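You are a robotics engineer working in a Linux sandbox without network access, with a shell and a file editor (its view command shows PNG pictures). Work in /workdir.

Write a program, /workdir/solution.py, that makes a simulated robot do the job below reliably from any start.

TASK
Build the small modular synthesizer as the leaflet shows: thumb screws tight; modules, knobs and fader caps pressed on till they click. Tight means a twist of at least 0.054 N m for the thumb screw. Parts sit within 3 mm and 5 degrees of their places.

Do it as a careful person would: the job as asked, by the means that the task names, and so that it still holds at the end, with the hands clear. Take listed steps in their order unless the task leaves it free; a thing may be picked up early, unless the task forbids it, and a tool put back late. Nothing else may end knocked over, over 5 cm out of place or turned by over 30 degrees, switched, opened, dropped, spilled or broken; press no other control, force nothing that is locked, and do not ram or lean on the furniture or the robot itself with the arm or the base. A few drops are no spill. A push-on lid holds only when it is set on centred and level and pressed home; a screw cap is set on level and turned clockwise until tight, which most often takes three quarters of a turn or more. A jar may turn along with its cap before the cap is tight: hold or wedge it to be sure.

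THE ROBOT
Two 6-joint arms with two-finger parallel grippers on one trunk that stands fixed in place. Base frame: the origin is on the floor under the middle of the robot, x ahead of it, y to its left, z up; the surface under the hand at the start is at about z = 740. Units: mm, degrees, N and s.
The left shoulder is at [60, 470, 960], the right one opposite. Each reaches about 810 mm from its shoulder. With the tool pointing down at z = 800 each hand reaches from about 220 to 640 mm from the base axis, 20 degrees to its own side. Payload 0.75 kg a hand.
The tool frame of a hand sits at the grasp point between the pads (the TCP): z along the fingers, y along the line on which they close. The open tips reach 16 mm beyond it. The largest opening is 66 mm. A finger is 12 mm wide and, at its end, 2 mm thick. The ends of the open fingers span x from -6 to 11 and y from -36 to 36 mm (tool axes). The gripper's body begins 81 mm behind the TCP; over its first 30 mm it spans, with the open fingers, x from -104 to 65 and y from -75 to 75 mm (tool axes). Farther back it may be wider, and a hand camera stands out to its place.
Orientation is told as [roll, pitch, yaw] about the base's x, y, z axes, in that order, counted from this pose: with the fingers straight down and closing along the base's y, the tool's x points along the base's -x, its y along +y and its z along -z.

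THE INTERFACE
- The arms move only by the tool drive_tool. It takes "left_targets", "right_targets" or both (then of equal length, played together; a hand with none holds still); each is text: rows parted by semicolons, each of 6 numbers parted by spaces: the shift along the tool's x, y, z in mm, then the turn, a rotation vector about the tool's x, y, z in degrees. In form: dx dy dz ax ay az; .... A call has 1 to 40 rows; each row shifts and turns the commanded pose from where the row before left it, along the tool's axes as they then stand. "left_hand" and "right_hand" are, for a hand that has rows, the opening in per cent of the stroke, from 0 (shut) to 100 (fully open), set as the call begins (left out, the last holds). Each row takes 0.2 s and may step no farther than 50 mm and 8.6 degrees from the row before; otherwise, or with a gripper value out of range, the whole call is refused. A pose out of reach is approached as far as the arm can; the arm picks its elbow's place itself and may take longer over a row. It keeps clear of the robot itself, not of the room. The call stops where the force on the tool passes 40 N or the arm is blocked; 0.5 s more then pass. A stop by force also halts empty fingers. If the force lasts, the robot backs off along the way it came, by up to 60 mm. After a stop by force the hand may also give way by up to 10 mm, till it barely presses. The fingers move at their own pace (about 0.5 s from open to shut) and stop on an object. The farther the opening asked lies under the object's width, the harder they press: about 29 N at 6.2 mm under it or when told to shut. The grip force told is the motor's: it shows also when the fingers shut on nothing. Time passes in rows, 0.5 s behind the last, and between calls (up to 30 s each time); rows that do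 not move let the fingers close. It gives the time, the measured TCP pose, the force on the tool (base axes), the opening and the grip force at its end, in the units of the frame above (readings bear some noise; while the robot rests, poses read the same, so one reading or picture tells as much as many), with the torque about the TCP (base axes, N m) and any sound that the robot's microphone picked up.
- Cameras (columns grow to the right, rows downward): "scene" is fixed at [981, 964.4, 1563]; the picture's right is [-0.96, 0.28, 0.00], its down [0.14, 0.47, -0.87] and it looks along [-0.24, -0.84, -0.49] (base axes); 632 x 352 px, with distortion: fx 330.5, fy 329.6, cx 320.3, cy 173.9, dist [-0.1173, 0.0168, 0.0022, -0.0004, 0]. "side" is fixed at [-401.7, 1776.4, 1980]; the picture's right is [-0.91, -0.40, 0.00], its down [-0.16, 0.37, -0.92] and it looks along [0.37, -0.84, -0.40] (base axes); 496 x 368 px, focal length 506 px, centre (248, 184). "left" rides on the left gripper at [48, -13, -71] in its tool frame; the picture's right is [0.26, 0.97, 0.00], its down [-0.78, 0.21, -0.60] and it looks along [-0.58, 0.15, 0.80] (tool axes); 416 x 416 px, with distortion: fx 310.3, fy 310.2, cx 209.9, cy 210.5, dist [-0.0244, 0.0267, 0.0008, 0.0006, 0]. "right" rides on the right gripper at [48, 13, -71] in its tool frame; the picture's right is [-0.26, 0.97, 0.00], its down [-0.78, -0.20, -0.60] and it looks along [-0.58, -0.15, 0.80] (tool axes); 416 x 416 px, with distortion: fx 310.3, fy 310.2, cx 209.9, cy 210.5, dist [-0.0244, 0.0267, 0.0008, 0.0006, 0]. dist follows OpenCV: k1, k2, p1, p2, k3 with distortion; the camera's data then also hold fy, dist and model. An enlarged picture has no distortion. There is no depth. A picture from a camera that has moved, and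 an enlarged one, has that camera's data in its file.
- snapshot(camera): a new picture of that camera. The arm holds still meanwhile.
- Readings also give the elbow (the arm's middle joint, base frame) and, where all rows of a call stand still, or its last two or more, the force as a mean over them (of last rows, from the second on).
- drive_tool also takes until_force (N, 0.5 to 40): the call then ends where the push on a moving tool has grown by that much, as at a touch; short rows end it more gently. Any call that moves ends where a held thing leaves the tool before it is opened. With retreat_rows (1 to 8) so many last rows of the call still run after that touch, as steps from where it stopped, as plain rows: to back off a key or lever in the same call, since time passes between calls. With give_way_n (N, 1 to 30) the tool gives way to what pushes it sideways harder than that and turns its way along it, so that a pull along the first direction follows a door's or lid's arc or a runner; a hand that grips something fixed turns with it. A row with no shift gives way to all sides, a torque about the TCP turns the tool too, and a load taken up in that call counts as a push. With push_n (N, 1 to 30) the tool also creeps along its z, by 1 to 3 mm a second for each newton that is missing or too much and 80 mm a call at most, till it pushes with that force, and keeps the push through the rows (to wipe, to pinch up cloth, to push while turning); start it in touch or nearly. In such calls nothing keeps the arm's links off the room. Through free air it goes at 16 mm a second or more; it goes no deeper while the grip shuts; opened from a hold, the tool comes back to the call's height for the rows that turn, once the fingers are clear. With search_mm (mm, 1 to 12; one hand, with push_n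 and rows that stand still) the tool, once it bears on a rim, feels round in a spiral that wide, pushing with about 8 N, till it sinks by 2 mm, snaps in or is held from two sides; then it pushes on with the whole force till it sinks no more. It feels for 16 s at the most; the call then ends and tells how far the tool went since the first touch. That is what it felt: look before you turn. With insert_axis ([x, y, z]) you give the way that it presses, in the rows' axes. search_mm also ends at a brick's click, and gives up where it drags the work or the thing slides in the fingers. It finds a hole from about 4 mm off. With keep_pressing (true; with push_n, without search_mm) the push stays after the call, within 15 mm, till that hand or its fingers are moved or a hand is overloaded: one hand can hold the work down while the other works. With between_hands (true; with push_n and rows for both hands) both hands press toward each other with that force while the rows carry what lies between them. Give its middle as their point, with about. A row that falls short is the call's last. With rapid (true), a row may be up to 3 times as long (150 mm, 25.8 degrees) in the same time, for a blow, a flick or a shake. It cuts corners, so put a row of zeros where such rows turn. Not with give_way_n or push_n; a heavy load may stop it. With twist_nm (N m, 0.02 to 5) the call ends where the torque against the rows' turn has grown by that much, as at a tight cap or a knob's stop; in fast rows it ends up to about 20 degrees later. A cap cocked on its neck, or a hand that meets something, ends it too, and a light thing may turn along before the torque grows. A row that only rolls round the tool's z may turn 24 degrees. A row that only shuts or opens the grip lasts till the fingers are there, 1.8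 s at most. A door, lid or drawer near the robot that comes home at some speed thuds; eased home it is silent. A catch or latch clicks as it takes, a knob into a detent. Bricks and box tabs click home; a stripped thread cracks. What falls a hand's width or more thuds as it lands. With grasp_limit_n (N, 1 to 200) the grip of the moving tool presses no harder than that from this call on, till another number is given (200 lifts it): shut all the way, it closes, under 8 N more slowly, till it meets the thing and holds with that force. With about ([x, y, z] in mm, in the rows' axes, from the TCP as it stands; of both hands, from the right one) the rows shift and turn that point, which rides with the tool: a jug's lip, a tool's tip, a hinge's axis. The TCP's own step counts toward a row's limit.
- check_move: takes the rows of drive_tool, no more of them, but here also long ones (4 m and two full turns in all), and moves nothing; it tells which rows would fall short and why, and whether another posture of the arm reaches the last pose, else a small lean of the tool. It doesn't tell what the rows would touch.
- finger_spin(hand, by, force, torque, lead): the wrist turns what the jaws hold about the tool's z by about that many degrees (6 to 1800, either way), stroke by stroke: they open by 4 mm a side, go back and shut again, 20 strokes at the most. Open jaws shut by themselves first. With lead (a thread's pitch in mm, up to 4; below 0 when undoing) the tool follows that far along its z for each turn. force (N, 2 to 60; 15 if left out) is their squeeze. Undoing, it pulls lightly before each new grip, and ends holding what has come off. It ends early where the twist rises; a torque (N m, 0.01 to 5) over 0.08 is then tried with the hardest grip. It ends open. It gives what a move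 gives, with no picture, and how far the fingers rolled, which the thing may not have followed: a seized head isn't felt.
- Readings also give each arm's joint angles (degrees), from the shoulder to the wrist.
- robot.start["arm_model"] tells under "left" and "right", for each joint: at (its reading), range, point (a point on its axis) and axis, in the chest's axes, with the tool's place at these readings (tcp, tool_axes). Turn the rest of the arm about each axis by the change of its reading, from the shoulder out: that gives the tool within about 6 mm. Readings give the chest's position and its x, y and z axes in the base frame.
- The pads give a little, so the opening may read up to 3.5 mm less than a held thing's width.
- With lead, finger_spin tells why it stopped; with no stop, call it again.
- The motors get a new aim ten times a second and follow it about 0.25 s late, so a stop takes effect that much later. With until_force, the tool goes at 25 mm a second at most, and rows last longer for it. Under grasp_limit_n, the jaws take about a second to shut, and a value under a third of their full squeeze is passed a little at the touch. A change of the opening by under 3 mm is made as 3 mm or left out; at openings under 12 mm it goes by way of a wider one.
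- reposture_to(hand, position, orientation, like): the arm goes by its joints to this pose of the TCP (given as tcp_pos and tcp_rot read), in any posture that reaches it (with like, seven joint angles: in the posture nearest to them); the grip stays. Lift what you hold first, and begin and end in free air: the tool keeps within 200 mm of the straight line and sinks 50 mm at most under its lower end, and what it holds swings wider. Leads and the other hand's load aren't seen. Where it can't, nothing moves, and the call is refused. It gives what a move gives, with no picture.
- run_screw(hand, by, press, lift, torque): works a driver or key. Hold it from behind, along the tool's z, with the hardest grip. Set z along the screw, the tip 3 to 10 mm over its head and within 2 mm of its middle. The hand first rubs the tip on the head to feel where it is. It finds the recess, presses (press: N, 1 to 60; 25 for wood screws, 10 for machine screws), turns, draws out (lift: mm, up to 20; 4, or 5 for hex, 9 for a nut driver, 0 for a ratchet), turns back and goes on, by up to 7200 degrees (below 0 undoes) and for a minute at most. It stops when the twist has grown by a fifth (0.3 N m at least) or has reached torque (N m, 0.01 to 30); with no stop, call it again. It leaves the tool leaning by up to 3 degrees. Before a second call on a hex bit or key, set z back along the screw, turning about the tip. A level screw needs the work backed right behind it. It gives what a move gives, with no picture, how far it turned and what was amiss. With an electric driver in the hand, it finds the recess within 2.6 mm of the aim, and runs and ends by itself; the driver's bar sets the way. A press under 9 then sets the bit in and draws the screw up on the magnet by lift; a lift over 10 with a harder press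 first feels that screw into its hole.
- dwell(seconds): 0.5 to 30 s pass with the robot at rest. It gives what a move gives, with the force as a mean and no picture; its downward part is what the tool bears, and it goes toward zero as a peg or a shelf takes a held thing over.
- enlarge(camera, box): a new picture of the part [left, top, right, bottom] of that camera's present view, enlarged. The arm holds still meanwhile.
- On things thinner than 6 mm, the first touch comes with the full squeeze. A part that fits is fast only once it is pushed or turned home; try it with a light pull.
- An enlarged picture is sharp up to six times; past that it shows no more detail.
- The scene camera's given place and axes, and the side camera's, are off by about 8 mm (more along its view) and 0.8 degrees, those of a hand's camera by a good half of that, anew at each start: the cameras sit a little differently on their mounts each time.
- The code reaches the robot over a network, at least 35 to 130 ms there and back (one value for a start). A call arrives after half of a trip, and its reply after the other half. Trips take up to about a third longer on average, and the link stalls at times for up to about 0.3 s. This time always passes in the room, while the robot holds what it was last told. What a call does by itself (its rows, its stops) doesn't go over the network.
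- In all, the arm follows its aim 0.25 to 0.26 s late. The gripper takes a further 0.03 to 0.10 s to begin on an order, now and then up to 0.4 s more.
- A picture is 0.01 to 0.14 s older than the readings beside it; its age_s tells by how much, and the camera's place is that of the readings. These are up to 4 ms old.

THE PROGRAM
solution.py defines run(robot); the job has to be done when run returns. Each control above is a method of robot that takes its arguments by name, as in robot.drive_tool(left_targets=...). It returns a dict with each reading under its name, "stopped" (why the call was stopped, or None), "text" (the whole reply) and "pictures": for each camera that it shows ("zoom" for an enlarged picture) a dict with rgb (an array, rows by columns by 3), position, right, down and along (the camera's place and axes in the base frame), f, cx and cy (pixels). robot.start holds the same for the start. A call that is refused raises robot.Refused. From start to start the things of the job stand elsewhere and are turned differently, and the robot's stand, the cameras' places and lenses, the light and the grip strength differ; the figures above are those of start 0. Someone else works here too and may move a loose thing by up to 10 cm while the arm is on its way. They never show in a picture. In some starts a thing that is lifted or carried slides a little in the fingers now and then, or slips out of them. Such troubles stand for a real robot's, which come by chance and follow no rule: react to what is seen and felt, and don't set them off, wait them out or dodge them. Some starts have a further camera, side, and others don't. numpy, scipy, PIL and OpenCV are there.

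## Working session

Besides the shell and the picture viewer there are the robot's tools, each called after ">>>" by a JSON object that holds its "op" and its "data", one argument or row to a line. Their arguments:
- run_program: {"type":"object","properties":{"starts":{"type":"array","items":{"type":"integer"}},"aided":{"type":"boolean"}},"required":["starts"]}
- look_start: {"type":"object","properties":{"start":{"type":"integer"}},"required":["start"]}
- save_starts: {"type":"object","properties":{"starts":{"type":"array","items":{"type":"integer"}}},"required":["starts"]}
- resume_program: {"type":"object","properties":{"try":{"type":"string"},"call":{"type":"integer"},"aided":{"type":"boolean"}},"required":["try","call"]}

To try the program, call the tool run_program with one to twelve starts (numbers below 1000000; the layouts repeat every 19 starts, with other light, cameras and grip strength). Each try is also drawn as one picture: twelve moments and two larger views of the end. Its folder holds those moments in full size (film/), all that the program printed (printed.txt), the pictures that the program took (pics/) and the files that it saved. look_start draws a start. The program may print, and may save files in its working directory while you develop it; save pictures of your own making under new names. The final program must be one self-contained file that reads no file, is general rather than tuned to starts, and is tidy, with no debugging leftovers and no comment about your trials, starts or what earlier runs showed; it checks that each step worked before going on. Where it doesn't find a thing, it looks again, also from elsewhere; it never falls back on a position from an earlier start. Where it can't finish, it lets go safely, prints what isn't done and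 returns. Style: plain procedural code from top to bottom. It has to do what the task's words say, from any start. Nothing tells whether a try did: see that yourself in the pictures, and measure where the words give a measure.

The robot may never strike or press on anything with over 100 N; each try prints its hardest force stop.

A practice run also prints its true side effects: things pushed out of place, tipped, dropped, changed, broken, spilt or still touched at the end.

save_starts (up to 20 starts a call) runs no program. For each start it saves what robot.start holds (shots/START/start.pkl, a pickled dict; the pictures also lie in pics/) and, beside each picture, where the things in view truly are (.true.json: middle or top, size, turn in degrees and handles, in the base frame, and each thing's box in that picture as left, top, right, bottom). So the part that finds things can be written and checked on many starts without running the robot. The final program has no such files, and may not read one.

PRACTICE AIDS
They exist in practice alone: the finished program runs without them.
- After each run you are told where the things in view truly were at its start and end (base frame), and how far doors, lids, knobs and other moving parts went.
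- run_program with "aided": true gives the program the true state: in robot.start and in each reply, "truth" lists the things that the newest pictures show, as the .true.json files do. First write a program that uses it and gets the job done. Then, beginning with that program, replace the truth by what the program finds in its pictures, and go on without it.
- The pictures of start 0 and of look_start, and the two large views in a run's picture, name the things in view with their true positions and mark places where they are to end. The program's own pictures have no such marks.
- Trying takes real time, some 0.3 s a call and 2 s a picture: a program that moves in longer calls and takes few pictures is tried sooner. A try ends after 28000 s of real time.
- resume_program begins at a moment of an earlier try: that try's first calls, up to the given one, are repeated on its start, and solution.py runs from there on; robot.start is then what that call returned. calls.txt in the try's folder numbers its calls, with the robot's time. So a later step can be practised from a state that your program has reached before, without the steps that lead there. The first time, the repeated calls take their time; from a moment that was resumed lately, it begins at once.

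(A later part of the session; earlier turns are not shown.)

```bash
cd /workdir && cat src/70_plan.py && grep -n "setback" src/*.py | cut -c1-160 && sed -n 1,60p src/30_frames.py
```

```text
# ---------------------------------------------------------------- planning grasps

def grasps_of(family):
    """The ways to pinch a thing: the tool's poses in the thing's axes, the widths held and what each way costs."""
    along_x, along_y, along_z, leans, rows = about(2, 90), UPRIGHT, about(0, (90, -90)), range(-180, 180, 10), []
    pinches = {  # the closing line, the width, the place of the fingertips, their depth beyond it, the leans, the cost
        'module': [(about(2, yaw), 10.4, (0, 53, 9), 3, range(-50, 51, 10), 0) for yaw in (0, 180)],
        'cheek': [(along_x, 16, (0, y, z), 0, leans, abs(y) / 40) for y in range(-60, 61, 20) for z in (15, 9, -9)]
        + [(line, 46, (0, y, 0), 2, leans, abs(y) / 20) for line in along_z for y in range(-30, 31, 15)],
        'screw': [(along_y, 14, (0, 0, 0), depth, (0, *range(-175, 180, 10)), cost) for depth, cost in ((4, 0), (2, 0.3))]
        + [(along_y, 3, (0, 0, -14.5), 3.5, (*range(-140, -99, 10), *range(100, 141, 10)), 1.5)]
        + [(line, 24, (0, 0, -6), 3.5, (0,), 3) for line in along_z],
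        'knob': [(along_y, 18, (0, 0, 0), depth, leans, cost) for depth, cost in ((3, 0), (1.5, 0.3), (0.5, 2.5))]
        + [(line, 16, (0, 0, 0), 3, (0,), 1) for line in along_z],
        'cap': [(line, width, (0, 0, 0), depth, leans, cost) for line, width in zip((along_x, along_y, *along_z), (12, 18, 16, 16))
                for depth, cost in ((2.5, 0), (0.5, 0.2), (-1.5, 0.5))],
    }
    for line, width, place, depth, angles, cost in pinches[family]:
        rows += [(pose(line @ about(1, lean) @ POINTING_DOWN, place) @ pose(at=depth * Z - TIP), width, cost) for lean in angles]
    return Record(**dict(zip(('poses', 'widths', 'costs'), map(np.array, zip(*rows)))))


def twins(family):
    """The turns about its own axis that leave a thing as it was."""
    return pose(about(2, np.arange(0, 360, {'screw': 15, 'knob': 15, 'cap': 180, 'cheek': 180}.get(family, 360))))


def way_out(T):
    """The direction, as nearly up as the fingers allow, in which the tool comes and goes."""
    return unit(Z - T[2, 1] * T[:3, 1])


def surroundings(but=()):
    """The shapes and poses of the things on the table and of the robot's body."""
    things = known_things([world.left.tool, world.right.tool, *but])
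    return [(thing.shape, placed(thing)) for thing in things] + robot_body()


def best_opening(arm, scene, T, width):
    """The clearance of the hand on its way to a grasp, and the opening that gives it."""
    way = shifted(T, np.array([[0], [7], [20], [45]]) * way_out(T))
    return max((min(room(arm, scene, way, width + extra).min(), 4), width + extra) for extra in (4, 7, 13))


def ill_luck(arm, tools):
    """How often, beyond the first time, the step at hand has gone wrong with the tool near each of some poses."""
    weights = [[100, 100, 100, 1], [100, 100, 100, 1], [100, 100, 100, 0.5]]
    return np.maximum(sum(norm((tools - T)[..., :3, :] * weights, axis=(-2, -1)) < 40 for T in arm.failures) - 1, 0)


def reach_costs(tools, lean_cost):
    """What poses of the tool cost each arm. Leaning and strained postures cost more, and those that keep failing."""
    lean = angle_between(tools[..., :3, 2], -Z)
    cost = np.where(lean > 75, np.inf, lean_cost * (lean / 45) ** 2)
    return np.array([cost + 1.5 * strain(angles_for(arm, tools)) + 0.5 * strain(angles_for(arm, shifted(tools, 40 * Z)))
                     + 3 * ill_luck(arm, tools) for arm in world.arms])


def station(thing, T, grasps, lean_cost=1.0, rolls=(0,), cost=0):
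    """A pose of a thing, with what each grasp costs each arm there. Collisions are only looked for later."""
    rolled = pose(at=TIP) @ pose(about(0, rolls)) @ pose(at=-TIP)
    tools = ((T @ twins(thing.family))[:, None, None] @ grasps.poses @ rolled[:, None]).reshape(-1, len(grasps.poses), 4, 4)
    cost = cost + (tools[..., 2, 1] / 0.35) ** 2 + grasps.costs / 2 + np.resize(np.abs(rolls) / 8, len(tools))[:, None]
    cost[apply(tools, HAND_BODY['corners'].reshape(-1, 3))[..., 2].min(-1) < TABLE_TOP] = np.inf
    return Record(pose=T, tools=tools, costs=cost + reach_costs(tools, lean_cost), openings={}, scene=None)


def free_spots(scene, size):
    """Places on the table to set a thing down: a roomy one for each arm, and one between them that may be narrow."""
    spots = np.insert(grid(np.arange(250, 540, 15), np.arange(-420, 421, 15)).reshape(-1, 2), 2, TABLE_TOP + 5, 1)
    gaps = np.minimum(clearance(scene, spots, size + 80), spots[:, 0] - world.edge + 20)
    reach = np.array([np.maximum(abs(norm(spots[:, :2] - arm.shoulder[:2, 3], axis=1) - 430) - 80, 0) for arm in world.arms])
    left, right = 0.4 * reach + 600 * (reach > 100)
    return [spots[np.argmax(gaps - far - 500 * (gaps < need + 12))] - 5 * Z
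            for far, need in ((left, size), (right, size), (0.8 * reach.max(0), min(size, 25)))]


def free_rack_holes():
    boards = [placed(thing) for thing in known_things() if thing.family == 'board']
    others = scenery([(thing.shape, placed(thing)) for thing in known_things() if thing.family != 'board'])
    return [hole for T in boards for hole in apply(T, RACK_HOLES) if clearance(others, hole + 8 * Z) > 10]


def way_stations(thing, grasps):
    """The poses in which a thing can be left to be grasped anew."""
    rests = {'cheek': [(UPRIGHT, 23, 0), (ON_SIDE, 8, 0), (ON_END, 70, 1), (ON_END.T, 70, 1)], 'module': [(about(0, 8), 22.2, 2)],
             'screw': [(ON_SIDE, 7, 0)]}.get(thing.family, [(R, height, 0) for R, height, _ in RESTS[thing.family][1:]])
    scene, outside = scenery(surroundings([thing, world.table])), skin(thing.shape['corners'], 15)
    poses = [(pose(about(2, yaw) @ R, spot + height * Z), cost) for spot in free_spots(scene, extent(thing)) for R, height, cost in rests
             for yaw in range(0, 360 // len(twins(thing.family)) if abs(R[2, 2]) > 0.9 else 360, 30)]
    stations = [station(thing, T, grasps, cost=cost) for T, cost in poses
                if clearance(scene, apply(T, outside)).min() > 10 and apply(T, outside)[:, 0].min() > world.edge]
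    for hole in free_rack_holes() if thing.family == 'screw' else ():
        stations.append(station(thing, pose(at=hole + 8.5 * Z), grasps, cost=0.5))
        stations[-1].costs += 1.5 * (stations[-1].tools[..., 2, 0] < -0.5)  # from the hand's low side the camera judges a hole badly
    return stations


def plan(thing, goal):
    """The first carry of the cheapest series, four at most, that brings a thing to its goal; or None."""
    grasps, around = grasps_of(thing.family), surroundings([thing])
    stations = [station(thing, placed(thing), grasps, rolls=(0,) if thing.family in ('screw', 'knob') else (0, -8, 8, -16, 16, -24, 24)),
                station(thing, goal, grasps, 6.0), *way_stations(thing, grasps)]
    costs = np.array([one.costs.min(1).ravel() for one in stations])
    for _ in range(4000):
        to_go = [costs[1]]  # for each arm and grasp, with the thing in hand and up to three stops ahead
        for _ in range(3):
            to_go.append(np.min(costs[2:] + np.min(costs[2:] + to_go[-1], 1, keepdims=True) + 2, 0, initial=np.inf))
        stops = np.argmin([np.min(costs[0] + ahead) for ahead in to_go])
        if np.min(costs[0] + to_go[stops]) == np.inf:
            break
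        steps, at = [], 0
        for left in range(stops, -1, -1):
            hold = np.argmin(costs[at] + to_go[left])
            then = 2 + np.argmin(costs[2:, hold] + np.min(costs[2:] + to_go[left - 1], 1)) if left else 1
            steps, at = steps + [(at, hold), (then, hold)], then
        ends = []
        for at, hold in steps:
            one, (side, grasp) = stations[at], divmod(hold, len(grasps.poses))
            key = side, one.costs[side, :, grasp].argmin(), grasp
            if key in one.openings:
                ends.append(Record(arm=world.arms[side], tool=one.tools[key[1:]], opening=one.openings[key], target=one.pose,
                                   grasp=grasps.poses[grasp], width=grasps.widths[grasp]))
                continue
            one.scene = one.scene or scenery(around + [(thing.shape, one.pose)])
            gap, one.openings[key] = best_opening(world.arms[side], one.scene, one.tools[key[1:]], grasps.widths[grasp])
            one.costs[key] += np.inf if gap < 0.4 else 0.5 * max(3 - gap, 0) ** 2 + 3 * max(1.8 - gap, 0)
            costs[at] = one.costs.min(1).ravel()
        if len(ends) == len(steps):
            log_plan(thing, ends, np.min(costs[0] + to_go[stops]), sum(len(one.openings) for one in stations))  # dev
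            return Record(**{**vars(ends[0]), 'target': ends[1].tool @ inv(ends[1].grasp), 'release': ends[1].opening, 'final': stops == 0})
    return None


def way_costs(scene, points, ways):
    """What level shifts of some points cost: less as they gain room, more as they run into things, off the table or out of reach."""
    gaps = clearance(scene, points + ways[:, None, None] * np.reshape((0.25, 0.5, 0.9, 1.4), (4, 1, 1)), 25)
    ends = points.mean(0) + ways
    costs = -np.sqrt(gaps.clip(0)).mean((1, 2)) - 0.5 * gaps.min(2).clip(-4, 0).mean(1)
    costs += np.clip(max(world.edge, NEAREST) + 70 - ends[:, 0], 0, None) / 25 + 9 * (ends[:, 0] < world.edge + norm(ways, axis=1))
    return costs + norm(ends - nearest_arm(points[0]).shoulder[:3, 3], axis=1).clip(540) / 75


def shoves(thing):
    """The ways to shove a thing: from its side or pressing on its top, by each of some shifts, with the hand turned and
    leaning variously. Gives the tool's first poses, the shifts and the costs to each arm."""
    T, scene, around = placed(thing), scenery(surroundings()), scenery(surroundings([thing, world.table]))
    points, middle = apply(T, thing.shape['marks'][:, :3]), T[:3, 3]
    aheads = about(2, heading(T[:3, 2] if abs(T[2, 2]) < 0.7 else T[:3, 1]) + np.array(ANY))[:, :, 0]
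    ways, behind = (14 + extent(thing) / 2) * aheads, middle + aheads * (np.min((points - middle) @ aheads.T, 0)[:, None] - 9)
    starts = np.array([behind, np.tile([*middle[:2], points[:, 2].max() + 4], (len(ways), 1))])
    R = about(2, heading(aheads))[:, None] @ about(1, (-30, 0, 30)) @ POINTING_DOWN
    tools = pose(R.reshape(-1, 3, 3), starts[:, :, None]) @ pose(at=-TIP)
    costs = 3 * way_costs(around, points[points[:, 2] > points[:, 2].min() + 3], ways)[:, None] + [[[0]], [[2]]]
    costs = costs - abs(np.sum(tools[..., :3, 1] * aheads[:, None], -1)) + reach_costs(tools, 3)
    for side, arm in enumerate(world.arms):
        for k in map(tuple, np.argwhere(np.isfinite(costs[side]))):
            gap = min(room(arm, scene, tools[k], 8), room(arm, around, shifted(tools[k], np.outer((0.5, 1), ways[k[1]])), 8).min())
            costs[side][k] += 2 * max(2 - gap, 0)
    return tools, ways, costs


src/50_motion.py:62:    world.table, world.edge, world.work_poses, world.setbacks = new_thing('table'), NEAREST, {}, []
src/65_survey.py:124:def setbacks_at(thing, T):
src/65_survey.py:126:    return sum(norm(T[:3, 3] - point) < extent(thing) for point in world.setbacks)
src/65_survey.py:138:    needed += 0.1 * max(setbacks_at(thing, best.pose) - 2, 0)
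src/80_hands.py:40:    world.setbacks.append(placed(thing)[:3, 3])
src/90_job.py:30:        carry = (in_rack(placed(thing)) or setbacks_at(thing, placed(thing)) % 3 < 2) and plan(thing, goal)
src/90_job.py:34:        world.setbacks = []
src/90_job.py:36:    thing = min(found, key=lambda thing: setbacks_at(thing, placed(thing)))
src/90_job.py:124:    world.clicks, world.setbacks, world.left.failures, world.right.failures = 0, [], [], []
# ---------------------------------------------------------------- what is known, and how well
# Each thing and each link of an arm is a frame: a pose in its parent's axes with six unknowns.
# world.doubt is the covariance of all these unknowns.

world = Record(robot=None, frames=[], things=[], arms=[], doubt=None, clicks=0)


def new_frame(name, parent, T, doubt, **more):
    count = 6 * len(world.frames)
    frame = Record(name=name, slot=slice(count, count + 6), parent=parent, pose=T, offsets=None, **more)
    world.frames.append(frame)
    world.doubt = np.pad(world.doubt, (0, 6))
    loosen(frame, doubt)
    return frame


def new_thing(kind):
    thing = new_frame(kind, None, pose(), 0, family=kind.split()[-1], shape=SHAPES[kind], known=False,
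                      support=None, missed=False, seat=None, turns=0, presses=0)
    world.things.append(thing)
    return thing


def loosen(frame, doubt):
    """Adds to the doubt of a frame's shift and turn. A held thing turns about the fingers' pads."""
    spread = np.eye(6)
    if any(frame is arm.holds for arm in world.arms):
        spread[:3, 3:] = np.cross(np.eye(3), frame.pose[:3, 3] - PADS).T * DEG
    world.doubt[frame.slot, frame.slot] += spread * np.square(doubt) @ spread.T


def placed(frame):
    """The frame's pose in the base frame."""
    return pose() if frame is None else placed(frame.parent) @ frame.pose


def put(thing, T, doubt, parent=None):
    """Takes the thing to be at T (base frame) and to move with parent from now on."""
    thing.parent, thing.pose, thing.known = parent, inv(placed(parent)) @ T, True
    world.doubt[thing.slot] = world.doubt[:, thing.slot] = 0
    loosen(thing, doubt)


def rides_on(frame, carrier):
    return frame is not None and (frame is carrier or rides_on(frame.parent, carrier))


def is_held(thing):
    return any(thing.parent is arm.tool for arm in world.arms)


def named(kind):
    return [thing for thing in world.things if thing.name == kind]


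def known_things(but=()):
    return [thing for thing in world.things if thing.known and not any(rides_on(thing, other) for other in but)]


def twists(frame):
```

```bash
cd /workdir && cat src/60_find.py | sed -n 1,200p; ls runs | tail -15; cat dev/off.py
```

```text
# ---------------------------------------------------------------- finding things in a picture

UPRIGHT, ON_SIDE, ON_END, OVERTURNED = np.eye(3), about(1, 90), about(0, 90), about(1, 180)
ANY, HALF, FINE, ROUND = range(0, 360, 30), range(0, 180, 30), range(0, 360, 12), (0,)
RESTS = {  # the paints to look for, then the ways to lie: the turn, the height of the origin and the yaws to try
    'case': (['pcb', 'red', 'blue', 'yellow', 'green'], (UPRIGHT, 0, FINE)),
    'board': (['board'], (UPRIGHT, 0, FINE)), 'holder': (['holder'], (UPRIGHT, 0, FINE[:15])),
    'module': (MODULES, (UPRIGHT, 36, FINE), *((turn(tilt), 24, ANY) for tilt in (11 * X, -25 * X, 25 * Y, -25 * Y))),
    'cheek': (['walnut'], (UPRIGHT, 28, FINE[:15]), (ON_SIDE, 12, FINE[:15]), (ON_END, 70, FINE[:15])),
    'screw': (['steel'], (UPRIGHT, 8.5, ROUND), (ON_SIDE, 7, ANY), (OVERTURNED, 5.5, ROUND)),
    'knob': (MODULES, (UPRIGHT, 8, ROUND), (ON_SIDE, 8.7, ANY), (OVERTURNED, 8, ROUND)),
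    'cap': (['green'], (UPRIGHT, 8, HALF), (ON_SIDE, 6, ANY), (ON_END, 9, ANY), (OVERTURNED, 8, HALF)),
}
FLOOR_PAINTS = ('walnut', 'black', 'steel')  # what shows beyond the table's edge looks like these
FURNISHINGS = ('case', 'board', 'holder', 'leaflet')


def extent(thing):
    return min(norm(thing.shape['corners'], axis=-1).max(), 15 if thing.family == 'screw' else 999)


def leeway(thing, mm):
    """The doubt of a thing whose outline is uncertain by some mm. The large ones stand flat on the table."""
    doubt = np.repeat([mm, min(mm / extent(thing) / DEG, 12)], 3)
    return np.minimum(doubt, [99, 99, 0.1, 0.03, 0.03, 99]) if thing.family in FURNISHINGS else doubt


def evidence(view, thing):
    """For each paint, how much better than the other known things it explains each pixel; and their distance."""
    scene, maps = scene_of(known_things([thing]), view), likeness(view)
    depth, first, _ = rendered(view, scene, grid(np.arange(0.5, view.size[0], 2), np.arange(0.5, view.size[1], 2)))
    depth, paint = (cv2.resize(np.float32(image), tuple(view.size), interpolation=cv2.INTER_NEAREST)
                    for image in (depth, scene['paint'][first]))
    near = np.array([cv2.dilate(np.uint8(paint == k), np.ones((5, 5))) for k in range(len(PAINTS))])
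    eye, rays = view.camera[:3, 3], rays_of(view, grid(*map(np.arange, view.size)))
    near[[PAINTS.index(name) for name in FLOOR_PAINTS]] |= eye[0] + rays[..., 0] * depth < world.edge
    explained, shown = np.max(maps * near, 0), 1 - near[[PAINTS.index('finger'), PAINTS.index('paper')]].max(0)
    if thing.family == 'screw':  # steel is as grey as the board, but it glints
        grey = np.log(view.rgb.mean(-1) + 25)
        glint = cv2.morphologyEx(grey, cv2.MORPH_GRADIENT, np.ones((5, 5))) * (cv2.dilate(near.sum(0, np.uint8), np.ones((3, 3))) == 1)
        explained = explained / (1 + (cv2.blur(glint, (5, 5)) / 0.2) ** 4)
    gains = (maps - explained) * shown
    keys = [k for k in set(thing.shape['paint']) if PAINTS[k] in RESTS[thing.family][0]]
    heat = np.maximum(gains[keys].max(0), 0.7 * gains[PAINTS.index('black')] if thing.family == 'knob' else 0).clip(0)
    return Record(view=view, scene=scene, key=keys[0], heat=heat, maps=np.r_[gains, -heat[None]], depth=depth,
                  strange=np.float32(explained < 0.35) * shown)


def outline(clues, thing, T, stride):
    """The pixels and paints of a thing at T where it isn't hidden, with a rim of pixels of paint -1."""
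    view = clues.view
    corners = np.clip(project(view, apply(T, thing.shape['corners'].reshape(-1, 3))), -view.size, 2 * view.size)
    pixels = grid(*(np.arange(low - stride, high + 2 * stride, stride) for low, high in zip(corners.min(0), corners.max(0))))
    scene = scenery([(thing.shape, T)])
    depth, first, facing = rendered(view, scene, pixels)
    shows = (cv2.dilate(np.uint8(first >= 0), np.ones((3, 3))) > 0) & ((first < 0) | (depth < colours_at(clues.depth, pixels) + 12))
    shows &= ~mirrors_table(scene, first, facing, rays_of(view, pixels))
    return pixels[shows], np.where(first >= 0, thing.shape['paint'][first], -1)[shows]


def match(clues, thing, T, fineness=20, steps=0):
    """The area (mm2) that a thing explains at T or, with steps, at the best level shift from there; and that pose."""
    view = clues.view
    away = T[:3, 3] - view.camera[:3, 3]
    size = extent(thing) / fineness
    stride = view.focal[0] * size / max(away @ view.camera[:3, 2], 40)
    pixels, paint = outline(clues, thing, T, stride)
    if len(paint) == 0:
        return 0.0, T
    shifts = stride * grid(np.arange(-steps, steps + 1), np.arange(-steps, steps + 1)).reshape(-1, 1, 2)
    scores = looked_up(clues.maps, paint, pixels + shifts) * len(paint) * size ** 2
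    ray = rays_of(view, project(view, T[:3, 3]) + shifts[scores.argmax(), 0])
    return scores.max(), pose(T[:3, :3], view.camera[:3, 3] + ray * away[2] / ray[2]) if steps else T


def ground(scene, point):
    """The height of the first surface under a point."""
    return point[2] - cast(scene, point, -Z[None])[0][0]


def rested(scene, thing, T):
    """The pose T, but with the thing on the ground, and a small one upright or level, if it nearly is so."""
    square = unit(T[:3, 2] * (Z if abs(T[2, 2]) > 0.7 else X + Y))
    if extent(thing) < 30 and angle_between(T[:3, 2], square) < 13:
        T = nudged(T, np.r_[0, 0, 0, np.cross(T[:3, 2], square) / DEG])
    gap = apply(T, thing.shape['marks'][:, :3])[:, 2].min() - ground(scene, T[:3, 3] + 5 * Z)
    return shifted(T, -gap * Z) if abs(gap) < (6.5 if extent(thing) < 30 else 4.5) else T


def sightings(clues, thing, around, radius, most=4):
    """For each spot within a radius around a point where the thing may be, its likely poses; the best first."""
    view, eye, found = clues.view, clues.view.camera[:3, 3], []
    size = view.focal[0] * extent(thing) / norm(around - eye)
    points = eye + rays_of(view, grid(*map(np.arange, view.size))) * (clues.depth[..., None] - min(extent(thing), 30))
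    heat = cv2.blur(clues.heat, (int(0.8 * size) + 1,) * 2) * (norm((points - around)[..., :2], axis=-1) < radius)
    if extent(thing) < 30:  # a small part stands out from known ground; mats and the floor don't
        heat *= np.clip((0.34 - cv2.blur(clues.strange, (int(6 * size),) * 2, borderType=cv2.BORDER_REPLICATE)) / 0.12, 0, 1)
    for _ in range(most):
        row, column = np.unravel_index(heat.argmax(), heat.shape)
        if heat[row, column] < 0.06:
            break
        cv2.circle(heat, (int(column), int(row)), int(1.3 * size), 0, -1)
        seed = points[row, column]
        floor = ground(clues.scene, seed + 12 * Z) if extent(thing) < 30 else TABLE_TOP
        options = []
        for R, height, yaws in RESTS[thing.family][1:]:
            step = np.ptp(yaws[:2])
            ring = [match(clues, thing, pose(about(2, yaw) @ R, (*seed[:2], floor + height)), 9, 6) for yaw in yaws]
            peaks = [one for k, one in enumerate(ring) if one[0] >= max(ring[k - 1][0], ring[(k + 1) % len(ring)][0])]
            for _, T in sorted(peaks, key=lambda one: -one[0])[:2]:
                for fineness, yaw in ((18, step / 3), (30, step / 8)):
                    score, T = max((match(clues, thing, nudged(T, [0, 0, 0, 0, 0, s * yaw]), fineness, 2) for s in (-1, 0, 1)),
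                                   key=lambda one: one[0])
                options.append((score, T))
        found.append(sorted(options, key=lambda one: -one[0]))
    found.sort(key=lambda options: -options[0][0])
    return [[T for score, T in options[:7] if score > 0.4 * options[0][0]]
            for options in found if options[0][0] > 0.04 * extent(thing) ** 2]


def patches(form):
    """Points on the open faces of a shape's larger blocks, with the faces' paints and their normals times the points' areas."""
    rows, scene = [], scenery([(form, pose())])
    for k in np.flatnonzero((form['radius'] == 0) & (form['extent'] > 15)):
        for (a, b, _, c), normal in zip(form['corners'][k][BLOCK_FACES], form['normals'][k]):
            shares = grid(*((np.arange(count) + 0.5) / count for count in np.ceil(norm([b - a, c - a], axis=1) / 9))).reshape(-1, 2)
            area = norm(np.cross(b - a, c - a)) / len(shares)
            rows += [(*point, *normal * area, form['paint'][k]) for point in a + shares @ [b - a, c - a] if area > 25]
    rows = np.array(rows)
    rows = rows[clearance(scene, rows[:, :3] + 15 * unit(rows[:, 3:6]) * np.reshape((0.1, 0.5), (2, 1, 1))).min(0) > 0]
    return Record(points=rows[:, :3], normals=rows[:, 3:6], paint=rows[:, 6].astype(int))


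def coverage(all_clues, faces, poses):
    """How much of the views a thing's faces explain at each of some poses. Nothing lies under the table's top."""
    points, total = apply(poses, faces.points), 0
    normals = faces.normals @ np.swapaxes(poses[:, :3, :3], 1, 2)
    for clues in all_clues:
        back = clues.view.camera[:3, 3] - points
        far, pixels = norm(back, axis=-1), project(clues.view, points)
        areas = np.sum(normals * back, -1).clip(0) / far ** 3 * (far < colours_at(clues.depth, pixels) + 12)
        total = total + np.sum(areas * looked_up(clues.maps, faces.paint[:, None], pixels[..., None, :]), 1)
    return total * 0.95 ** (TABLE_TOP - points[..., 2].min(1)).clip(0)


def free_search(thing, all_clues, point):
    """The poses that explain most of the views, for a large part that may lie anyhow and on anything near a point."""
    chance, faces = np.random.default_rng(0), patches(thing.shape)
    places = np.array(list(itertools.product(*[range(-100, 101, 5)] * 2, range(10, 100, 5)))) + [*point[:2], TABLE_TOP]
    heat = np.prod([looked_up(cv2.blur(clues.heat, (41, 41))[None], 0, project(clues.view, places)[:, None]) for clues in all_clues], 0)
    weights = heat ** 2 + 1e-12
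    turns = np.array([about(2, yaw) @ R for R, _, _ in RESTS[thing.family][1:] for yaw in range(0, 360, 10)])
    poses = pose(turns, chance.choice(places, len(turns), p=weights / weights.sum()))
    for count, spread in zip(np.geomspace(len(poses), 8, 36).astype(int), np.geomspace(14, 0.7, 36)):
        steps = chance.normal(0, spread, (len(poses), 16, 6)) * (chance.random((len(poses), 16, 6)) < 0.5) * (np.arange(16) > 0)[:, None]
        turned = about(2, steps[..., 5]) @ poses[:, None, :3, :3] @ about(0, steps[..., 3]) @ about(1, steps[..., 4])
        trials = pose(turned, poses[:, None, :3, 3] + steps[..., :3])
        scores = coverage(all_clues, faces, trials.reshape(-1, 4, 4)).reshape(-1, 16)
        poses = trials[np.arange(len(poses)), scores.argmax(1)][np.argsort(-scores.max(1))[:count]]
    return list(poses[:4])


def trial_fit(thing, all_clues, T, free):
    """Fits the thing to all views from a pose, free or kept to its ground.
    Gives the pose with the share of its edges and its area found."""
    saved, supports, doubt = belief(), [], leeway(thing, 3 + extent(thing) / 12)
    if not free:
        T, doubt = rested(all_clues[0].scene, thing, T), np.minimum(doubt, leeway(thing, 1) * [99, 99, 1, 1, 1, 99])
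    put(thing, T, doubt)
    for clues in all_clues:
        fit(clues.view, [thing], 25)
        supports += [] if thing.support is None else [thing.support]
    T, thing.known = placed(thing), False
    restore(saved)
    area = np.mean([match(clues, thing, T, 30)[0] for clues in all_clues]) / extent(thing) ** 2
    on_its_tip = thing.family == 'screw' and T[2, 2] > 0.5 and T[2, 3] < TABLE_TOP + 25  # there are no holes that low
    return Record(pose=T, support=np.mean(supports or 0) * (not on_its_tip), area=area, free=free)


def best_first(thing, fits):
    largest = max(0.01 if extent(thing) < 30 else 0.5, *(one.area for one in fits))
    return sorted(fits, key=lambda one: 0.06 * one.free - one.support - one.area / largest)


def best_pose(thing, all_clues, options):
    """The best fit from some poses. A small thing is then tried there lying in every direction as well, and a cheek rolled."""
    ways = (False,) if thing.family in FURNISHINGS else (False, True)
    fits = best_first(thing, [trial_fit(thing, all_clues, T, free) for T in options for free in ways])
    if extent(thing) < 30:
        fits += [trial_fit(thing, all_clues, T, False) for T in pose(about(2, ANY) @ ON_SIDE, fits[0].pose[:3, 3])]
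    elif thing.family == 'cheek':
        fits += [trial_fit(thing, all_clues, T, True) for T in fits[0].pose @ pose(about(1, (-24, -16, -8, 0, 8, 16, 24)))]
    log_fits(thing, all_clues, best_first(thing, fits))  # dev
    return best_first(thing, fits)[0]


048_start184
048_start186
048_start188
049_start190
049_start191
049_start192
049_start193
049_start194
049_start195
049_start196
049_start197
049_start198
049_start199
049_start200
049_start202
import os,glob,sys
os.environ.setdefault('DEVLOG','/dev/stdout'); os.environ['OMP_NUM_THREADS']='1'
_src=''.join(open(f).read() for f in sorted(glob.glob('/workdir/src/*.py')))+open('/workdir/dev/devlib.py').read()
open('/tmp/all.py','w').write(_src); exec(compile(_src,'/tmp/all.py','exec'))
```

```bash
cd /workdir && L=runs/049_start196/log.txt; wc -l $L; grep -n "MISHAP\|STEP\|SHOVE\|DROP" $L | tail -40 | cut -c1-150
```

```text
3560 runs/049_start196/log.txt
398: 493.4 STEP 2 red module
499: 585.8 STEP 3 blue module
578: 645.6 STEP 4 yellow module
643: 699.3 STEP 5 green module
711: 756.5 STEP 6 white module
779: 809.9 STEP 7 screw
945:1004.8 STEP 8 screw
1079:1158.7 STEP 9 screw
1220:1325.9 STEP 10 screw
1440:1548.2 STEP 11 screw
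1527:1613.8 MISHAP the screw doesn't go into the rack
1546:1631.8 STEP 11 screw
1601:1688.7 SHOVE screw [ 414.3 -420.4  746.5] yaw -17.0 tilt 90.4 0 [  0.29 -21.5    0.  ] 5.6000000000000005 [0.37 1.21 0.04] [ 6.8  1.2 -5.1]
1605:1694.0 MISHAP the screw couldn't be grasped where it lay
1610:1698.8 STEP 11 screw
1635:1727.0 DROP screw [ 418.9 -438.8  788.8] yaw 20.5 tilt 89.9
1638:1730.1 MISHAP the screw slipped out of the fingers
1643:1735.0 STEP 11 screw
1737:1809.8 DROP screw [ 368.7 -282.   807. ] yaw 30.2 tilt 1.3
1740:1812.3 MISHAP the screw slipped out of the fingers
1745:1817.5 STEP 11 screw
1776:1856.1 SHOVE screw [ 331.6 -287.   755. ] yaw -178.3 tilt 176.5 1 [  0.62 -21.49   0.  ] 12.271410683835073 [-0.28 -0.18 -0.33] [ 2.3  2.9 -3.6]
1781:1863.2 MISHAP the screw couldn't be grasped where it lay
1786:1869.0 STEP 11 screw
2031:2220.7 MISHAP no screw is found
2036:2227.0 STEP 11 screw
2256:2556.1 MISHAP no screw is found
2259:2558.6 STEP 11 screw
2474:2874.3 MISHAP no screw is found
2477:2877.4 STEP 11 screw
2672:3165.4 MISHAP no screw is found
2677:3171.4 STEP 11 screw
2922:3515.5 MISHAP no screw is found
2925:3518.5 STEP 11 screw
3120:3799.3 MISHAP no screw is found
3123:3801.7 STEP 11 screw
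3323:4092.1 MISHAP no screw is found
3326:4095.1 STEP 11 screw
3556:4446.7 MISHAP no screw is found
3559:4450.1 STEP 11 screw
```

```bash
cd /workdir && sed -n 1776,1900p runs/049_start196/log.txt | cut -c1-170; grep -n "def " dev/devlib.py | head -40
```

```text
1856.1 SHOVE screw [ 331.6 -287.   755. ] yaw -178.3 tilt 176.5 1 [  0.62 -21.49   0.  ] 12.271410683835073 [-0.28 -0.18 -0.33] [ 2.3  2.9 -3.6]
1857.9    . r 6 [ 333.3 -304.8  776.7] lag [-0.49 -0.9   0.33  0.05 -0.01 -0.46] F [ 7.  4. -5.] w 8.1 0.0
1859.8    . r 6 [ 332.7 -307.7  777.2] lag [-0.4  -0.66 -0.02  0.03  0.39 -0.21] F [ 6.  4. -5.] w 8.1 0.0
1861.6    . r 6 [ 331.4 -308.9  777.7] lag [-0.12 -0.46 -0.21 -0.61  0.17  0.29] F [ 1. -0. -3.] w 8.1 0.0
1863.2    . r 5 [ 333.3 -307.6  825.8] lag [-0.01 -0.91 -0.32 -0.05  0.2   0.12] F [ 0. -1. -7.] w 8.1 0.0
1863.2 MISHAP the screw couldn't be grasped where it lay
1864.1    . l 1 [303.3 451.8 953.3] lag [-0.2   0.35 -0.44  0.06  0.   -0.21] F [ 8. -1.  1.] w 65.5 0.0
1865.0    . r 1 [ 333.7 -307.5  826.3] lag [-0.    0.01  0.01  0.06 -0.01 -0.12] F [-2. -2.  0.] w 8.1 0.0
1867.1    . r 2 [ 332.8 -307.9  826.3] lag [-0.04  0.02  0.01  0.06 -0.29 -0.13] F [2. 1. 0.] w 17.4 0.0
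1869.0    . r 6 [ 331.8 -307.   879.1] lag [-0.21 -0.67 -0.71 -0.01  0.25  0.03] F [ 1.  1. -6.] w 17.4 0.0
1869.0 STEP 11 screw
1871.2    . r 8 [ 331.1 -338.   857.8] lag [-0.32  0.47  0.05  0.26 -0.12 -0.53] F [-7. -0.  2.] w 65.9 0.1
1871.2 view 282 look -1_finger:0.00 1_finger:0.00 -1_finger:0.15 1_finger:0.50 board:0.88 yellow_knob:0.19
1874.6    . r 10 [ 303.1 -241.4  856.3] lag [-0.05  0.47 -0.28 -0.22  0.12 -0.24] F [-5. -7.  2.] w 65.9 0.0
1874.6 view 283 look -1_finger:0.00 1_finger:0.00 -1_finger:0.15 1_finger:0.50 board:1.00 yellow_knob:0.11
1874.6 fits screw s0.86 a0.44 [ 332. -287.  754.] tilt 177 hz 43 hx -180 | s0.44 a0.45 [ 332. -286.  757.] tilt 89 hz 32 hx 29
1874.6 plan screw [ 331.8 -286.9  754.7] yaw -179.9 tilt 180.0 cost 14.1 checks 304 r [ 332. -287.  755.] lean 60/-0 op 13 > r [ 415. -420.  747.] lean 30/0 op 13 > r [ 4
1886.0    . r 22 [ 331.2 -286.1  827.2] lag [-0.13  0.28  0.86  0.45  0.09 -0.1 ] F [1. 0. 1.] w 16.3 0.1
1886.8    . r 1 [ 326.9 -285.5  811.1] lag [ 0.08  0.18  0.2  -0.12 -0.58 -0.09] F [ 2. -0.  2.] w 16.3 0.1
1886.8 view 285 watch -1_finger:0.00 1_finger:0.00 -1_finger:0.15 1_finger:0.50 case:0.97 board:1.00 red_knob:0.89 yellow_knob:0.28 white_knob:0.93 cap:0.78 screw:0.82
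1886.8        screw [ 332.2 -287.3  754.3] yaw -29.8 tilt 178.5 in tool [52.25 -1.13 22.71] [ 0.86 -0.01  0.51]
1888.4    . r 3 [ 328.5 -285.2  796.1] lag [ 0.04  0.02  0.1  -0.29 -0.16 -0.19] F [-2. -1.  3.] w 16.3 0.0
1889.4    . r 2 [ 329.9 -285.6  786.8] lag [ 0.07  0.39 -0.29 -0.14 -0.16 -0.06] F [-7. -1.  5.] w 16.3 0.0
1890.4    . r 2 [ 329.7 -286.   782. ] lag [ 0.04  0.21 -0.11  0.05 -0.25 -0.04] F [-6. -1.  3.] w 16.3 0.1
1891.5    . r 2 [ 330.3 -285.8  773.8] lag [ 0.05  0.38 -0.08  0.13  0.11 -0.41] F [-4. -1.  4.] w 16.3 0.1
1892.6    . r 2 [ 329.1 -285.7  767.2] lag [ 0.03  0.29 -0.08  0.07 -0.17  0.16] F [-3. -1.  4.] w 16.3 0.1
1893.8    . r 2 [ 329.7 -285.3  766.5] lag [ 0.01  0.28 -0.06  0.04  0.11  0.11] F [-1. -0.  3.] w 0.0 18.1
1893.8 GRIP screw 0.0 3 [-0.11 -0.41  0.56]
1893.8 REFIT screw True 0.71 [-1.54  0.3  -7.56  0.68 -7.28 -0.01]
1893.8 view 286 watch -1_finger:0.00 1_finger:0.00 -1_finger:0.15 1_finger:0.50 board:0.88 red_knob:0.67 yellow_knob:0.86 white_knob:0.94 cap:0.72 screw:0.51
1893.8        screw [ 337.  -290.2  759.3] yaw -30.4 tilt 171.2 in tool [10.53  0.3  -3.97] [ 0.77 -0.01  0.64]
1896.8    . r 5 [ 330.6 -285.6  806.4] lag [ 0.07 -1.24  0.33 -0.    0.32  0.21] F [ 8.  2. -7.] w 0.0 18.2
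1901.1    . r 18 [ 414.8 -414.4  831.4] lag [ 0.3  -1.09  0.38 -0.54 -0.41  0.61] F [ 6.  4. -4.] w 0.0 17.8
1902.1    . r 2 [ 415.7 -416.4  764.4] lag [ 0.26  1.   -0.01  0.2  -0.33  0.02] F [1. 1. 3.] w 0.0 18.1
1902.1 REFIT screw False 0.67 [0. 0. 0. 0. 0. 0.]
1902.1 view 287 watch -1_finger:0.00 1_finger:0.00 -1_finger:0.15 1_finger:0.50 screw:0.16
1902.1        screw [ 415.4 -421.9  774.2] yaw 131.6 tilt 89.8 in tool [10.53  0.3  -3.97] [ 0.77 -0.01  0.64]
1904.6    . r 3 [ 413.6 -415.4  747.4] lag [ 0.03 -0.09 -0.    0.2  -0.27 -0.04] F [-0. -1.  4.] w 0.0 18.5
1905.7    . r 2 [ 415.4 -414.2  743.1] lag [-0.05  0.57 -0.05 -0.03 -0.28 -0.09] F [-3. -0. 10.] w 0.0 18.3
1905.7 LAID [ 0.03  0.18  5.87  0.6  -0.71  0.16]
1906.7    . r 2 [ 415.3 -414.1  743.2] lag [-0.07 -0.01 -0.03  0.09 -0.03 -0.01] F [-1. -1.  3.] w 0.0 19.2
1908.0    . r 2 [ 415.9 -413.9  743.4] lag [-0.09 -0.   -0.    0.19  0.   -0.  ] F [1. 0. 2.] w 15.9 0.1
1909.7    . r 5 [ 414.7 -413.5  788.5] lag [-0.1  -0.74 -0.67  0.34  1.14 -0.57] F [ 8.  4. -6.] w 15.9 0.2
1909.7 REFIT screw False 0.6 [0. 0. 0. 0. 0. 0.]
1909.7 view 288 watch -1_finger:0.00 1_finger:0.00 -1_finger:0.15 1_finger:0.50 screw:0.00
1909.7        screw [ 415.  -419.7  753. ] yaw -143.7 tilt 90.5 in tool [-17.46   0.19  31.58] [0.77 0.   0.63]
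1911.6    . l 1 [321.9 451.1 951. ] lag [-0.64  1.01 -1.29  0.56 -0.26 -0.52] F [-6.  0. -1.] w 65.5 0.1
1914.3    . r 10 [ 386.3 -465.9  858.4] lag [-0.39 -0.68  0.2   0.52 -0.73 -0.51] F [10. -1. -3.] w 65.9 0.0
1914.3 view 289 look -1_finger:0.00 1_finger:0.00 -1_finger:0.15 1_finger:0.50
1917.2    . r 9 [ 387.4 -376.2  855.5] lag [ 0.07  0.54 -0.4  -0.34 -0.15  0.09] F [-6. -5.  3.] w 65.9 0.1
1917.2 view 290 look -1_finger:0.00 1_finger:0.00 -1_finger:0.15 1_finger:0.50
1917.2 fits screw s0.00 a-0.57 [ 415. -420.  747.] tilt 90 hz -120 hx -120 | s0.00 a-0.57 [ 415. -420.  747.] tilt 90 hz -90 hx -180
1920.5    . r 6 [ 410.3 -421.2 1036. ] lag [-0.03 -0.58 -0.82  0.32  0.44 -0.07] F [ 2.  1. -4.] w 65.9 0.1
1920.5 view 292 look -1_finger:0.00 1_finger:0.00 -1_finger:0.15 1_finger:0.50 case:0.99 board:0.86 red_knob:0.75 red_knob:0.80 blue_knob:0.69 blue_knob:0.75 yellow_knob:
1923.5    . r 6 [ 326.4 -338.1  878.1] lag [-0.17 -0.66  0.94  0.32 -0.6  -0.19] F [ 8.  4. -3.] w 65.9 0.1
1923.5 view 293 look -1_finger:0.00 1_finger:0.00 -1_finger:0.15 1_finger:0.50 board:0.73 red_knob:0.80 yellow_knob:0.23
1926.6    . r 9 [ 277.9 -259.1  871.2] lag [ 0.05 -0.01  0.12 -0.43 -0.17  0.24] F [-2. -6.  2.] w 65.9 0.1
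1926.6 view 294 look -1_finger:0.00 1_finger:0.00 -1_finger:0.15 1_finger:0.50 board:0.99 yellow_knob:0.18
1926.6 fits screw s0.74 a0.49 [ 321. -281.  754.] tilt 179 hz -126 hx -179 | s0.51 a0.42 [ 322. -280.  755.] tilt 92 hz 7 hx 159
1932.1    . r 10 [ 300.6 -343.9  859.1] lag [-0.32 -0.6   0.3   0.38  0.12 -0.51] F [ 8.  3. -2.] w 65.9 0.1
1932.1 view 296 look -1_finger:0.00 1_finger:0.00 -1_finger:0.15 1_finger:0.50 board:1.00 red_knob:0.88 yellow_knob:0.27
1935.0    . r 8 [ 252.4 -265.3  855.1] lag [ 0.01  0.35 -0.27 -0.28  0.26 -0.21] F [-3. -6.  1.] w 65.9 0.1
1935.0 view 297 look -1_finger:0.00 1_finger:0.00 -1_finger:0.15 1_finger:0.50 board:0.94 red_knob:0.79 yellow_knob:0.18
1935.0 fits screw s0.72 a0.44 [ 321. -281.  754.] tilt 178 hz -107 hx -180 | s0.53 a0.37 [ 321. -279.  755.] tilt 89 hz 37 hx 38
1941.7    . r 16 [ 443.5 -249.9 1014.4] lag [-0.08  0.35 -0.95  0.22  0.43  0.47] F [-13.  -3.  -4.] w 65.9 0.0
1941.7 view 299 look -1_finger:0.00 1_finger:0.00 -1_finger:0.15 1_finger:0.50 board:0.84 red_knob:0.72 red_knob:0.84 blue_knob:0.65 yellow_knob:0.28 cap:0.49 cap:0.61
1944.2    . r 4 [ 322.8 -325.3 1025.6] lag [-0.35 -0.78  0.86 -0.28 -0.38 -0.54] F [8. 2. 1.] w 65.9 0.1
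1944.2 view 300 look -1_finger:0.00 1_finger:0.00 -1_finger:0.15 1_finger:0.50 board:0.86 red_knob:0.64 red_knob:0.82 blue_knob:0.71 blue_knob:0.84 yellow_knob:0.34 cap:0
1947.5    . r 8 [ 563.5 -333.8 1011.9] lag [ 0.23  0.37 -1.32  0.02 -0.27  0.58] F [-13.  -3.  -3.] w 65.9 0.1
1947.5 view 301 look -1_finger:0.00 1_finger:0.00 -1_finger:0.15 1_finger:0.50 board:0.92 blue_knob:0.69 cap:0.58
1950.5    . r 7 [ 679.8 -453.8  848.9] lag [-0.01  0.14  1.05  0.09 -0.27 -0.59] F [ 1. -1.  3.] w 65.9 0.1
1950.5 view 302 look -1_finger:0.00 1_finger:0.00 -1_finger:0.15 1_finger:0.50
1953.4    . r 8 [ 676.8 -357.4  842.6] lag [-0.19 -2.06 -0.27 -0.21  0.11 -0.51] F [ 3.  0. -5.] w 65.9 0.1
1953.4 view 303 look -1_finger:0.00 1_finger:0.00 -1_finger:0.15 1_finger:0.50
1953.4 fits screw s0.06 a0.04 [ 702. -413.  747.] tilt 90 hz -60 hx -125
1957.8    . r 12 [ 319.6 -117.9 1022.5] lag [-0.25  0.22 -1.09  1.42  1.36  0.01] F [8. 8. 1.] w 65.9 0.0
1957.8 view 305 look -1_finger:0.00 1_finger:0.00 -1_finger:0.15 1_finger:0.50 case:0.85 board:0.84 red_knob:0.82 red_knob:0.75 blue_knob:0.55 blue_knob:0.80 yellow_knob:
1960.8    . r 5 [349.5 -58.9 900.6] lag [-0.39  1.34  0.33  0.83 -0.8  -0.66] F [1. 0. 3.] w 65.9 0.1
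1960.8 view 306 look -1_finger:0.00 1_finger:0.00 -1_finger:0.15 1_finger:0.50 case:0.97
1964.3    . r 11 [270.7 -14.7 889.9] lag [-0.1   0.18 -0.34 -0.37 -0.03 -0.88] F [-4. -9. -1.] w 65.9 0.0
1964.3 view 307 look -1_finger:0.00 1_finger:0.00 -1_finger:0.15 1_finger:0.50 case:0.95
1964.3 fits screw s0.30 a0.13 [334. -16. 792.] tilt 93 hz 4 hx -173 | s0.17 a0.12 [342.  -8. 792.] tilt 177 hz -92 hx -179
1969.2    . r 7 [ 460.1  -94.  1008.2] lag [-0.12 -1.23 -1.19  0.31  0.59  0.59] F [ 3.  2. -4.] w 65.9 0.1
1969.2 view 309 look -1_finger:0.00 1_finger:0.00 -1_finger:0.15 1_finger:0.50 case:0.71 board:0.81 blue_knob:0.84 blue_knob:0.78 cap:0.56
1971.7    . r 5 [413.9 -60.2 899.1] lag [-0.4   0.37  1.61  0.38 -0.73 -0.6 ] F [0. 0. 3.] w 65.9 0.0
1971.7 view 310 look -1_finger:0.00 1_finger:0.00 -1_finger:0.15 1_finger:0.50 case:0.86
1974.8    . r 9 [338.8 -44.9 895.7] lag [ 0.12 -1.29  0.47 -0.54 -0.56 -0.52] F [ 8.  9. -2.] w 65.9 0.0
1974.8 view 311 look -1_finger:0.00 1_finger:0.00 -1_finger:0.15 1_finger:0.50 case:0.96
1974.8 fits screw s0.44 a0.11 [383. -17. 790.] tilt 95 hz -8 hx -151 | s0.24 a0.10 [382. -16. 791.] tilt 175 hz 72 hx -180
1980.6    . r 13 [ 430.1 -464.9 1025.3] lag [ 0.36 -0.86 -0.17 -0.67 -0.02  0.51] F [ 4. -1. -3.] w 65.9 0.0
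1980.6 view 313 look -1_finger:0.00 1_finger:0.00 -1_finger:0.15 1_finger:0.50 board:0.97 red_knob:0.82 yellow_knob:0.77
1983.3    . r 6 [ 485.4 -361.7  847.3] lag [ 0.29  0.67 -0.38  0.18 -0.08  0.33] F [ 1. -0.  4.] w 65.9 0.0
1983.3 view 314 look -1_finger:0.00 1_finger:0.00 -1_finger:0.15 1_finger:0.50 board:1.00 cap:0.97
1986.5    . r 10 [ 439.5 -283.2  846.5] lag [ 0.1  -1.46 -0.75 -0.63 -0.25  0.05] F [ 1.  1. -5.] w 65.9 0.0
1986.5 view 315 look -1_finger:0.00 1_finger:0.00 -1_finger:0.15 1_finger:0.50 board:1.00 cap:0.65
1986.5 fits screw s0.00 a-0.23 [ 489. -310.  747.] tilt 88 hz 173 hx 175
1991.8    . r 16 [ 527.3 -482.7 1000.2] lag [ 0.07  0.33 -0.36 -0.18  0.33  0.6 ] F [-12.   3.  -3.] w 65.9 0.0
1991.8 view 317 look -1_finger:0.00 1_finger:0.00 -1_finger:0.15 1_finger:0.50 case:1.00 board:0.98 red_knob:0.89 blue_knob:0.86 blue_knob:0.76 yellow_knob:0.41 white_kno
1995.3    . r 9 [ 504.5 -363.1  850.3] lag [-0.09  0.59  0.6   0.38 -0.36 -0.88] F [ 1. -0.  4.] w 65.9 0.0
1995.3 view 318 look -1_finger:0.00 1_finger:0.00 -1_finger:0.15 1_finger:0.50 board:1.00 cap:0.95
1998.5    . r 10 [ 456.3 -285.8  848.6] lag [-0.08 -1.1  -0.89 -0.34  0.21 -0.33] F [ 2.  1. -4.] w 65.9 0.1
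1998.5 view 319 look -1_finger:0.00 1_finger:0.00 -1_finger:0.15 1_finger:0.50 board:1.00
1998.5 fits screw s0.00 a-0.28 [ 505. -314.  747.] tilt 91 hz -12 hx 169
2002.0    . r 7 [ 448.1 -178.2 1008.8] lag [-0.45  0.71 -0.8   0.81  0.75  0.34] F [-10.  -7.  -4.] w 65.9 0.0
2002.0 view 321 look -1_finger:0.00 1_finger:0.00 -1_finger:0.15 1_finger:0.50 board:0.83 red_knob:0.82 blue_knob:0.76 blue_knob:0.76 yellow_knob:0.73 white_knob:0.81 cap
2005.6    . r 10 [ 649.8 -356.9  845.5] lag [ 0.23  0.31 -0.76 -0.2  -0.45 -0.24] F [-13.   1.   3.] w 65.9 0.0
2005.6 view 322 look -1_finger:0.00 1_finger:0.00 -1_finger:0.15 1_finger:0.50
2008.5    . r 9 [ 606.1 -271.3  848.6] lag [-0.28 -1.78  1.01 -0.02 -0.43 -0.73] F [15.  5. -3.] w 65.9 0.1
2008.5 view 323 look -1_finger:0.00 1_finger:0.00 -1_finger:0.15 1_finger:0.50
2008.5 fits screw s0.19 a0.21 [ 650. -301.  747.] tilt 94 hz -145 hx 36
2013.1    . r 12 [ 191.9 -331.1  991.3] lag [-0.75  0.24 -0.22  0.99  1.   -0.96] F [4. 4. 2.] w 65.9 0.0
2013.1 view 325 look -1_finger:0.00 1_finger:0.00 -1_finger:0.15 1_finger:0.50 board:0.91 red_knob:0.72 red_knob:0.80 blue_knob:0.78 yellow_knob:0.23 white_knob:0.77 cap:
2018.4    . r 18 [ 562.8 -458.8  980.2] lag [ 0.52  0.85 -2.51  0.05 -0.29  1.45] F [-9.  2. -0.] w 65.9 0.0
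2018.4 view 326 look -1_finger:0.00 1_finger:0.00 -1_finger:0.15 1_finger:0.50 case:0.63 board:0.93 blue_knob:0.95 blue_knob:0.78 cap:0.83
2021.0    . r 6 [ 436.4 -361.7  854.4] lag [-0.3  -1.2   1.24 -0.06  0.12 -0.63] F [ 8. -2. -7.] w 65.9 0.0
2021.0 view 327 look -1_finger:0.00 1_finger:0.00 -1_finger:0.15 1_finger:0.50 board:1.00 cap:0.84
2024.5    . r 11 [ 384.8 -284.   851. ] lag [ 0.15 -1.26 -0.06 -0.24 -0.3  -0.19] F [ 3.  1. -4.] w 65.9 0.1
2024.5 view 328 look -1_finger:0.00 1_finger:0.00 -1_finger:0.15 1_finger:0.50 board:1.00
2024.5 fits screw s0.06 a-0.21 [ 428. -312.  747.] tilt 89 hz -178 hx -179
2028.3    . r 8 [ 388.3 -118.1 1007.2] lag [-0.18  0.19 -0.13  1.2   0.23 -0.04] F [-9. -8. -4.] w 65.9 0.2
2028.3 view 330 look -1_finger:0.00 1_finger:0.00 -1_finger:0.15 1_finger:0.50 case:0.82 board:0.78 red_knob:0.90 red_knob:0.79 blue_knob:0.76 blue_knob:0.80 yellow_knob:
2031.0    . r 5 [392.1 -26.8 895.3] lag [-0.19  0.18  1.22  0.47 -0.54 -0.97] F [ 2. -0.  4.] w 65.9 0.1
2031.0 view 331 look -1_finger:0.00 1_finger:0.00 -1_finger:0.15 1_finger:0.50 case:0.82
2034.1    . r 9 [308.4  15.3 890.9] lag [-0.38 -1.41 -0.93 -0.2   0.22 -0.69] F [ 3.  2. -4.] w 65.9 0.1
2034.1 view 332 look -1_finger:0.00 1_finger:0.00 -1_finger:0.15 1_finger:0.50 case:0.98
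6:def log(*a): print('%6.1f' % DEV.t, *a, file=LOG, flush=True)
7:def log_reply(arm, r, aim, rows):
11:def draw(view, text=''):
18:def where(t):
21:    def __init__(s, robot):
23:    def __getattr__(s, name):
24:        def call(**kw):
36:def load_calls(path):
43:def decoded(p): return {**p, 'rgb': cv2.imdecode(p['rgb'], 1)}
44:def true_pose(t):
49:def sheet(ims, path, cols=3):
52:def wire(im, view, thing, T, colour, text=''):
58:def colour_stats(v, stats, but=()):
65:def show_stats(stats):
69:def log_view(view, text=''):
73:def log_fits(thing, all_clues, fits):
79:def log_plan(thing, ends, cost, checks):
81:def checkpoint(tag):
84:def from_checkpoint(path, robot):
97:def resume(run, tag, robot):
99:def log_watch(arm, thing, view):
101:def recorded_views(run, tag, first=0, last=9999):
```

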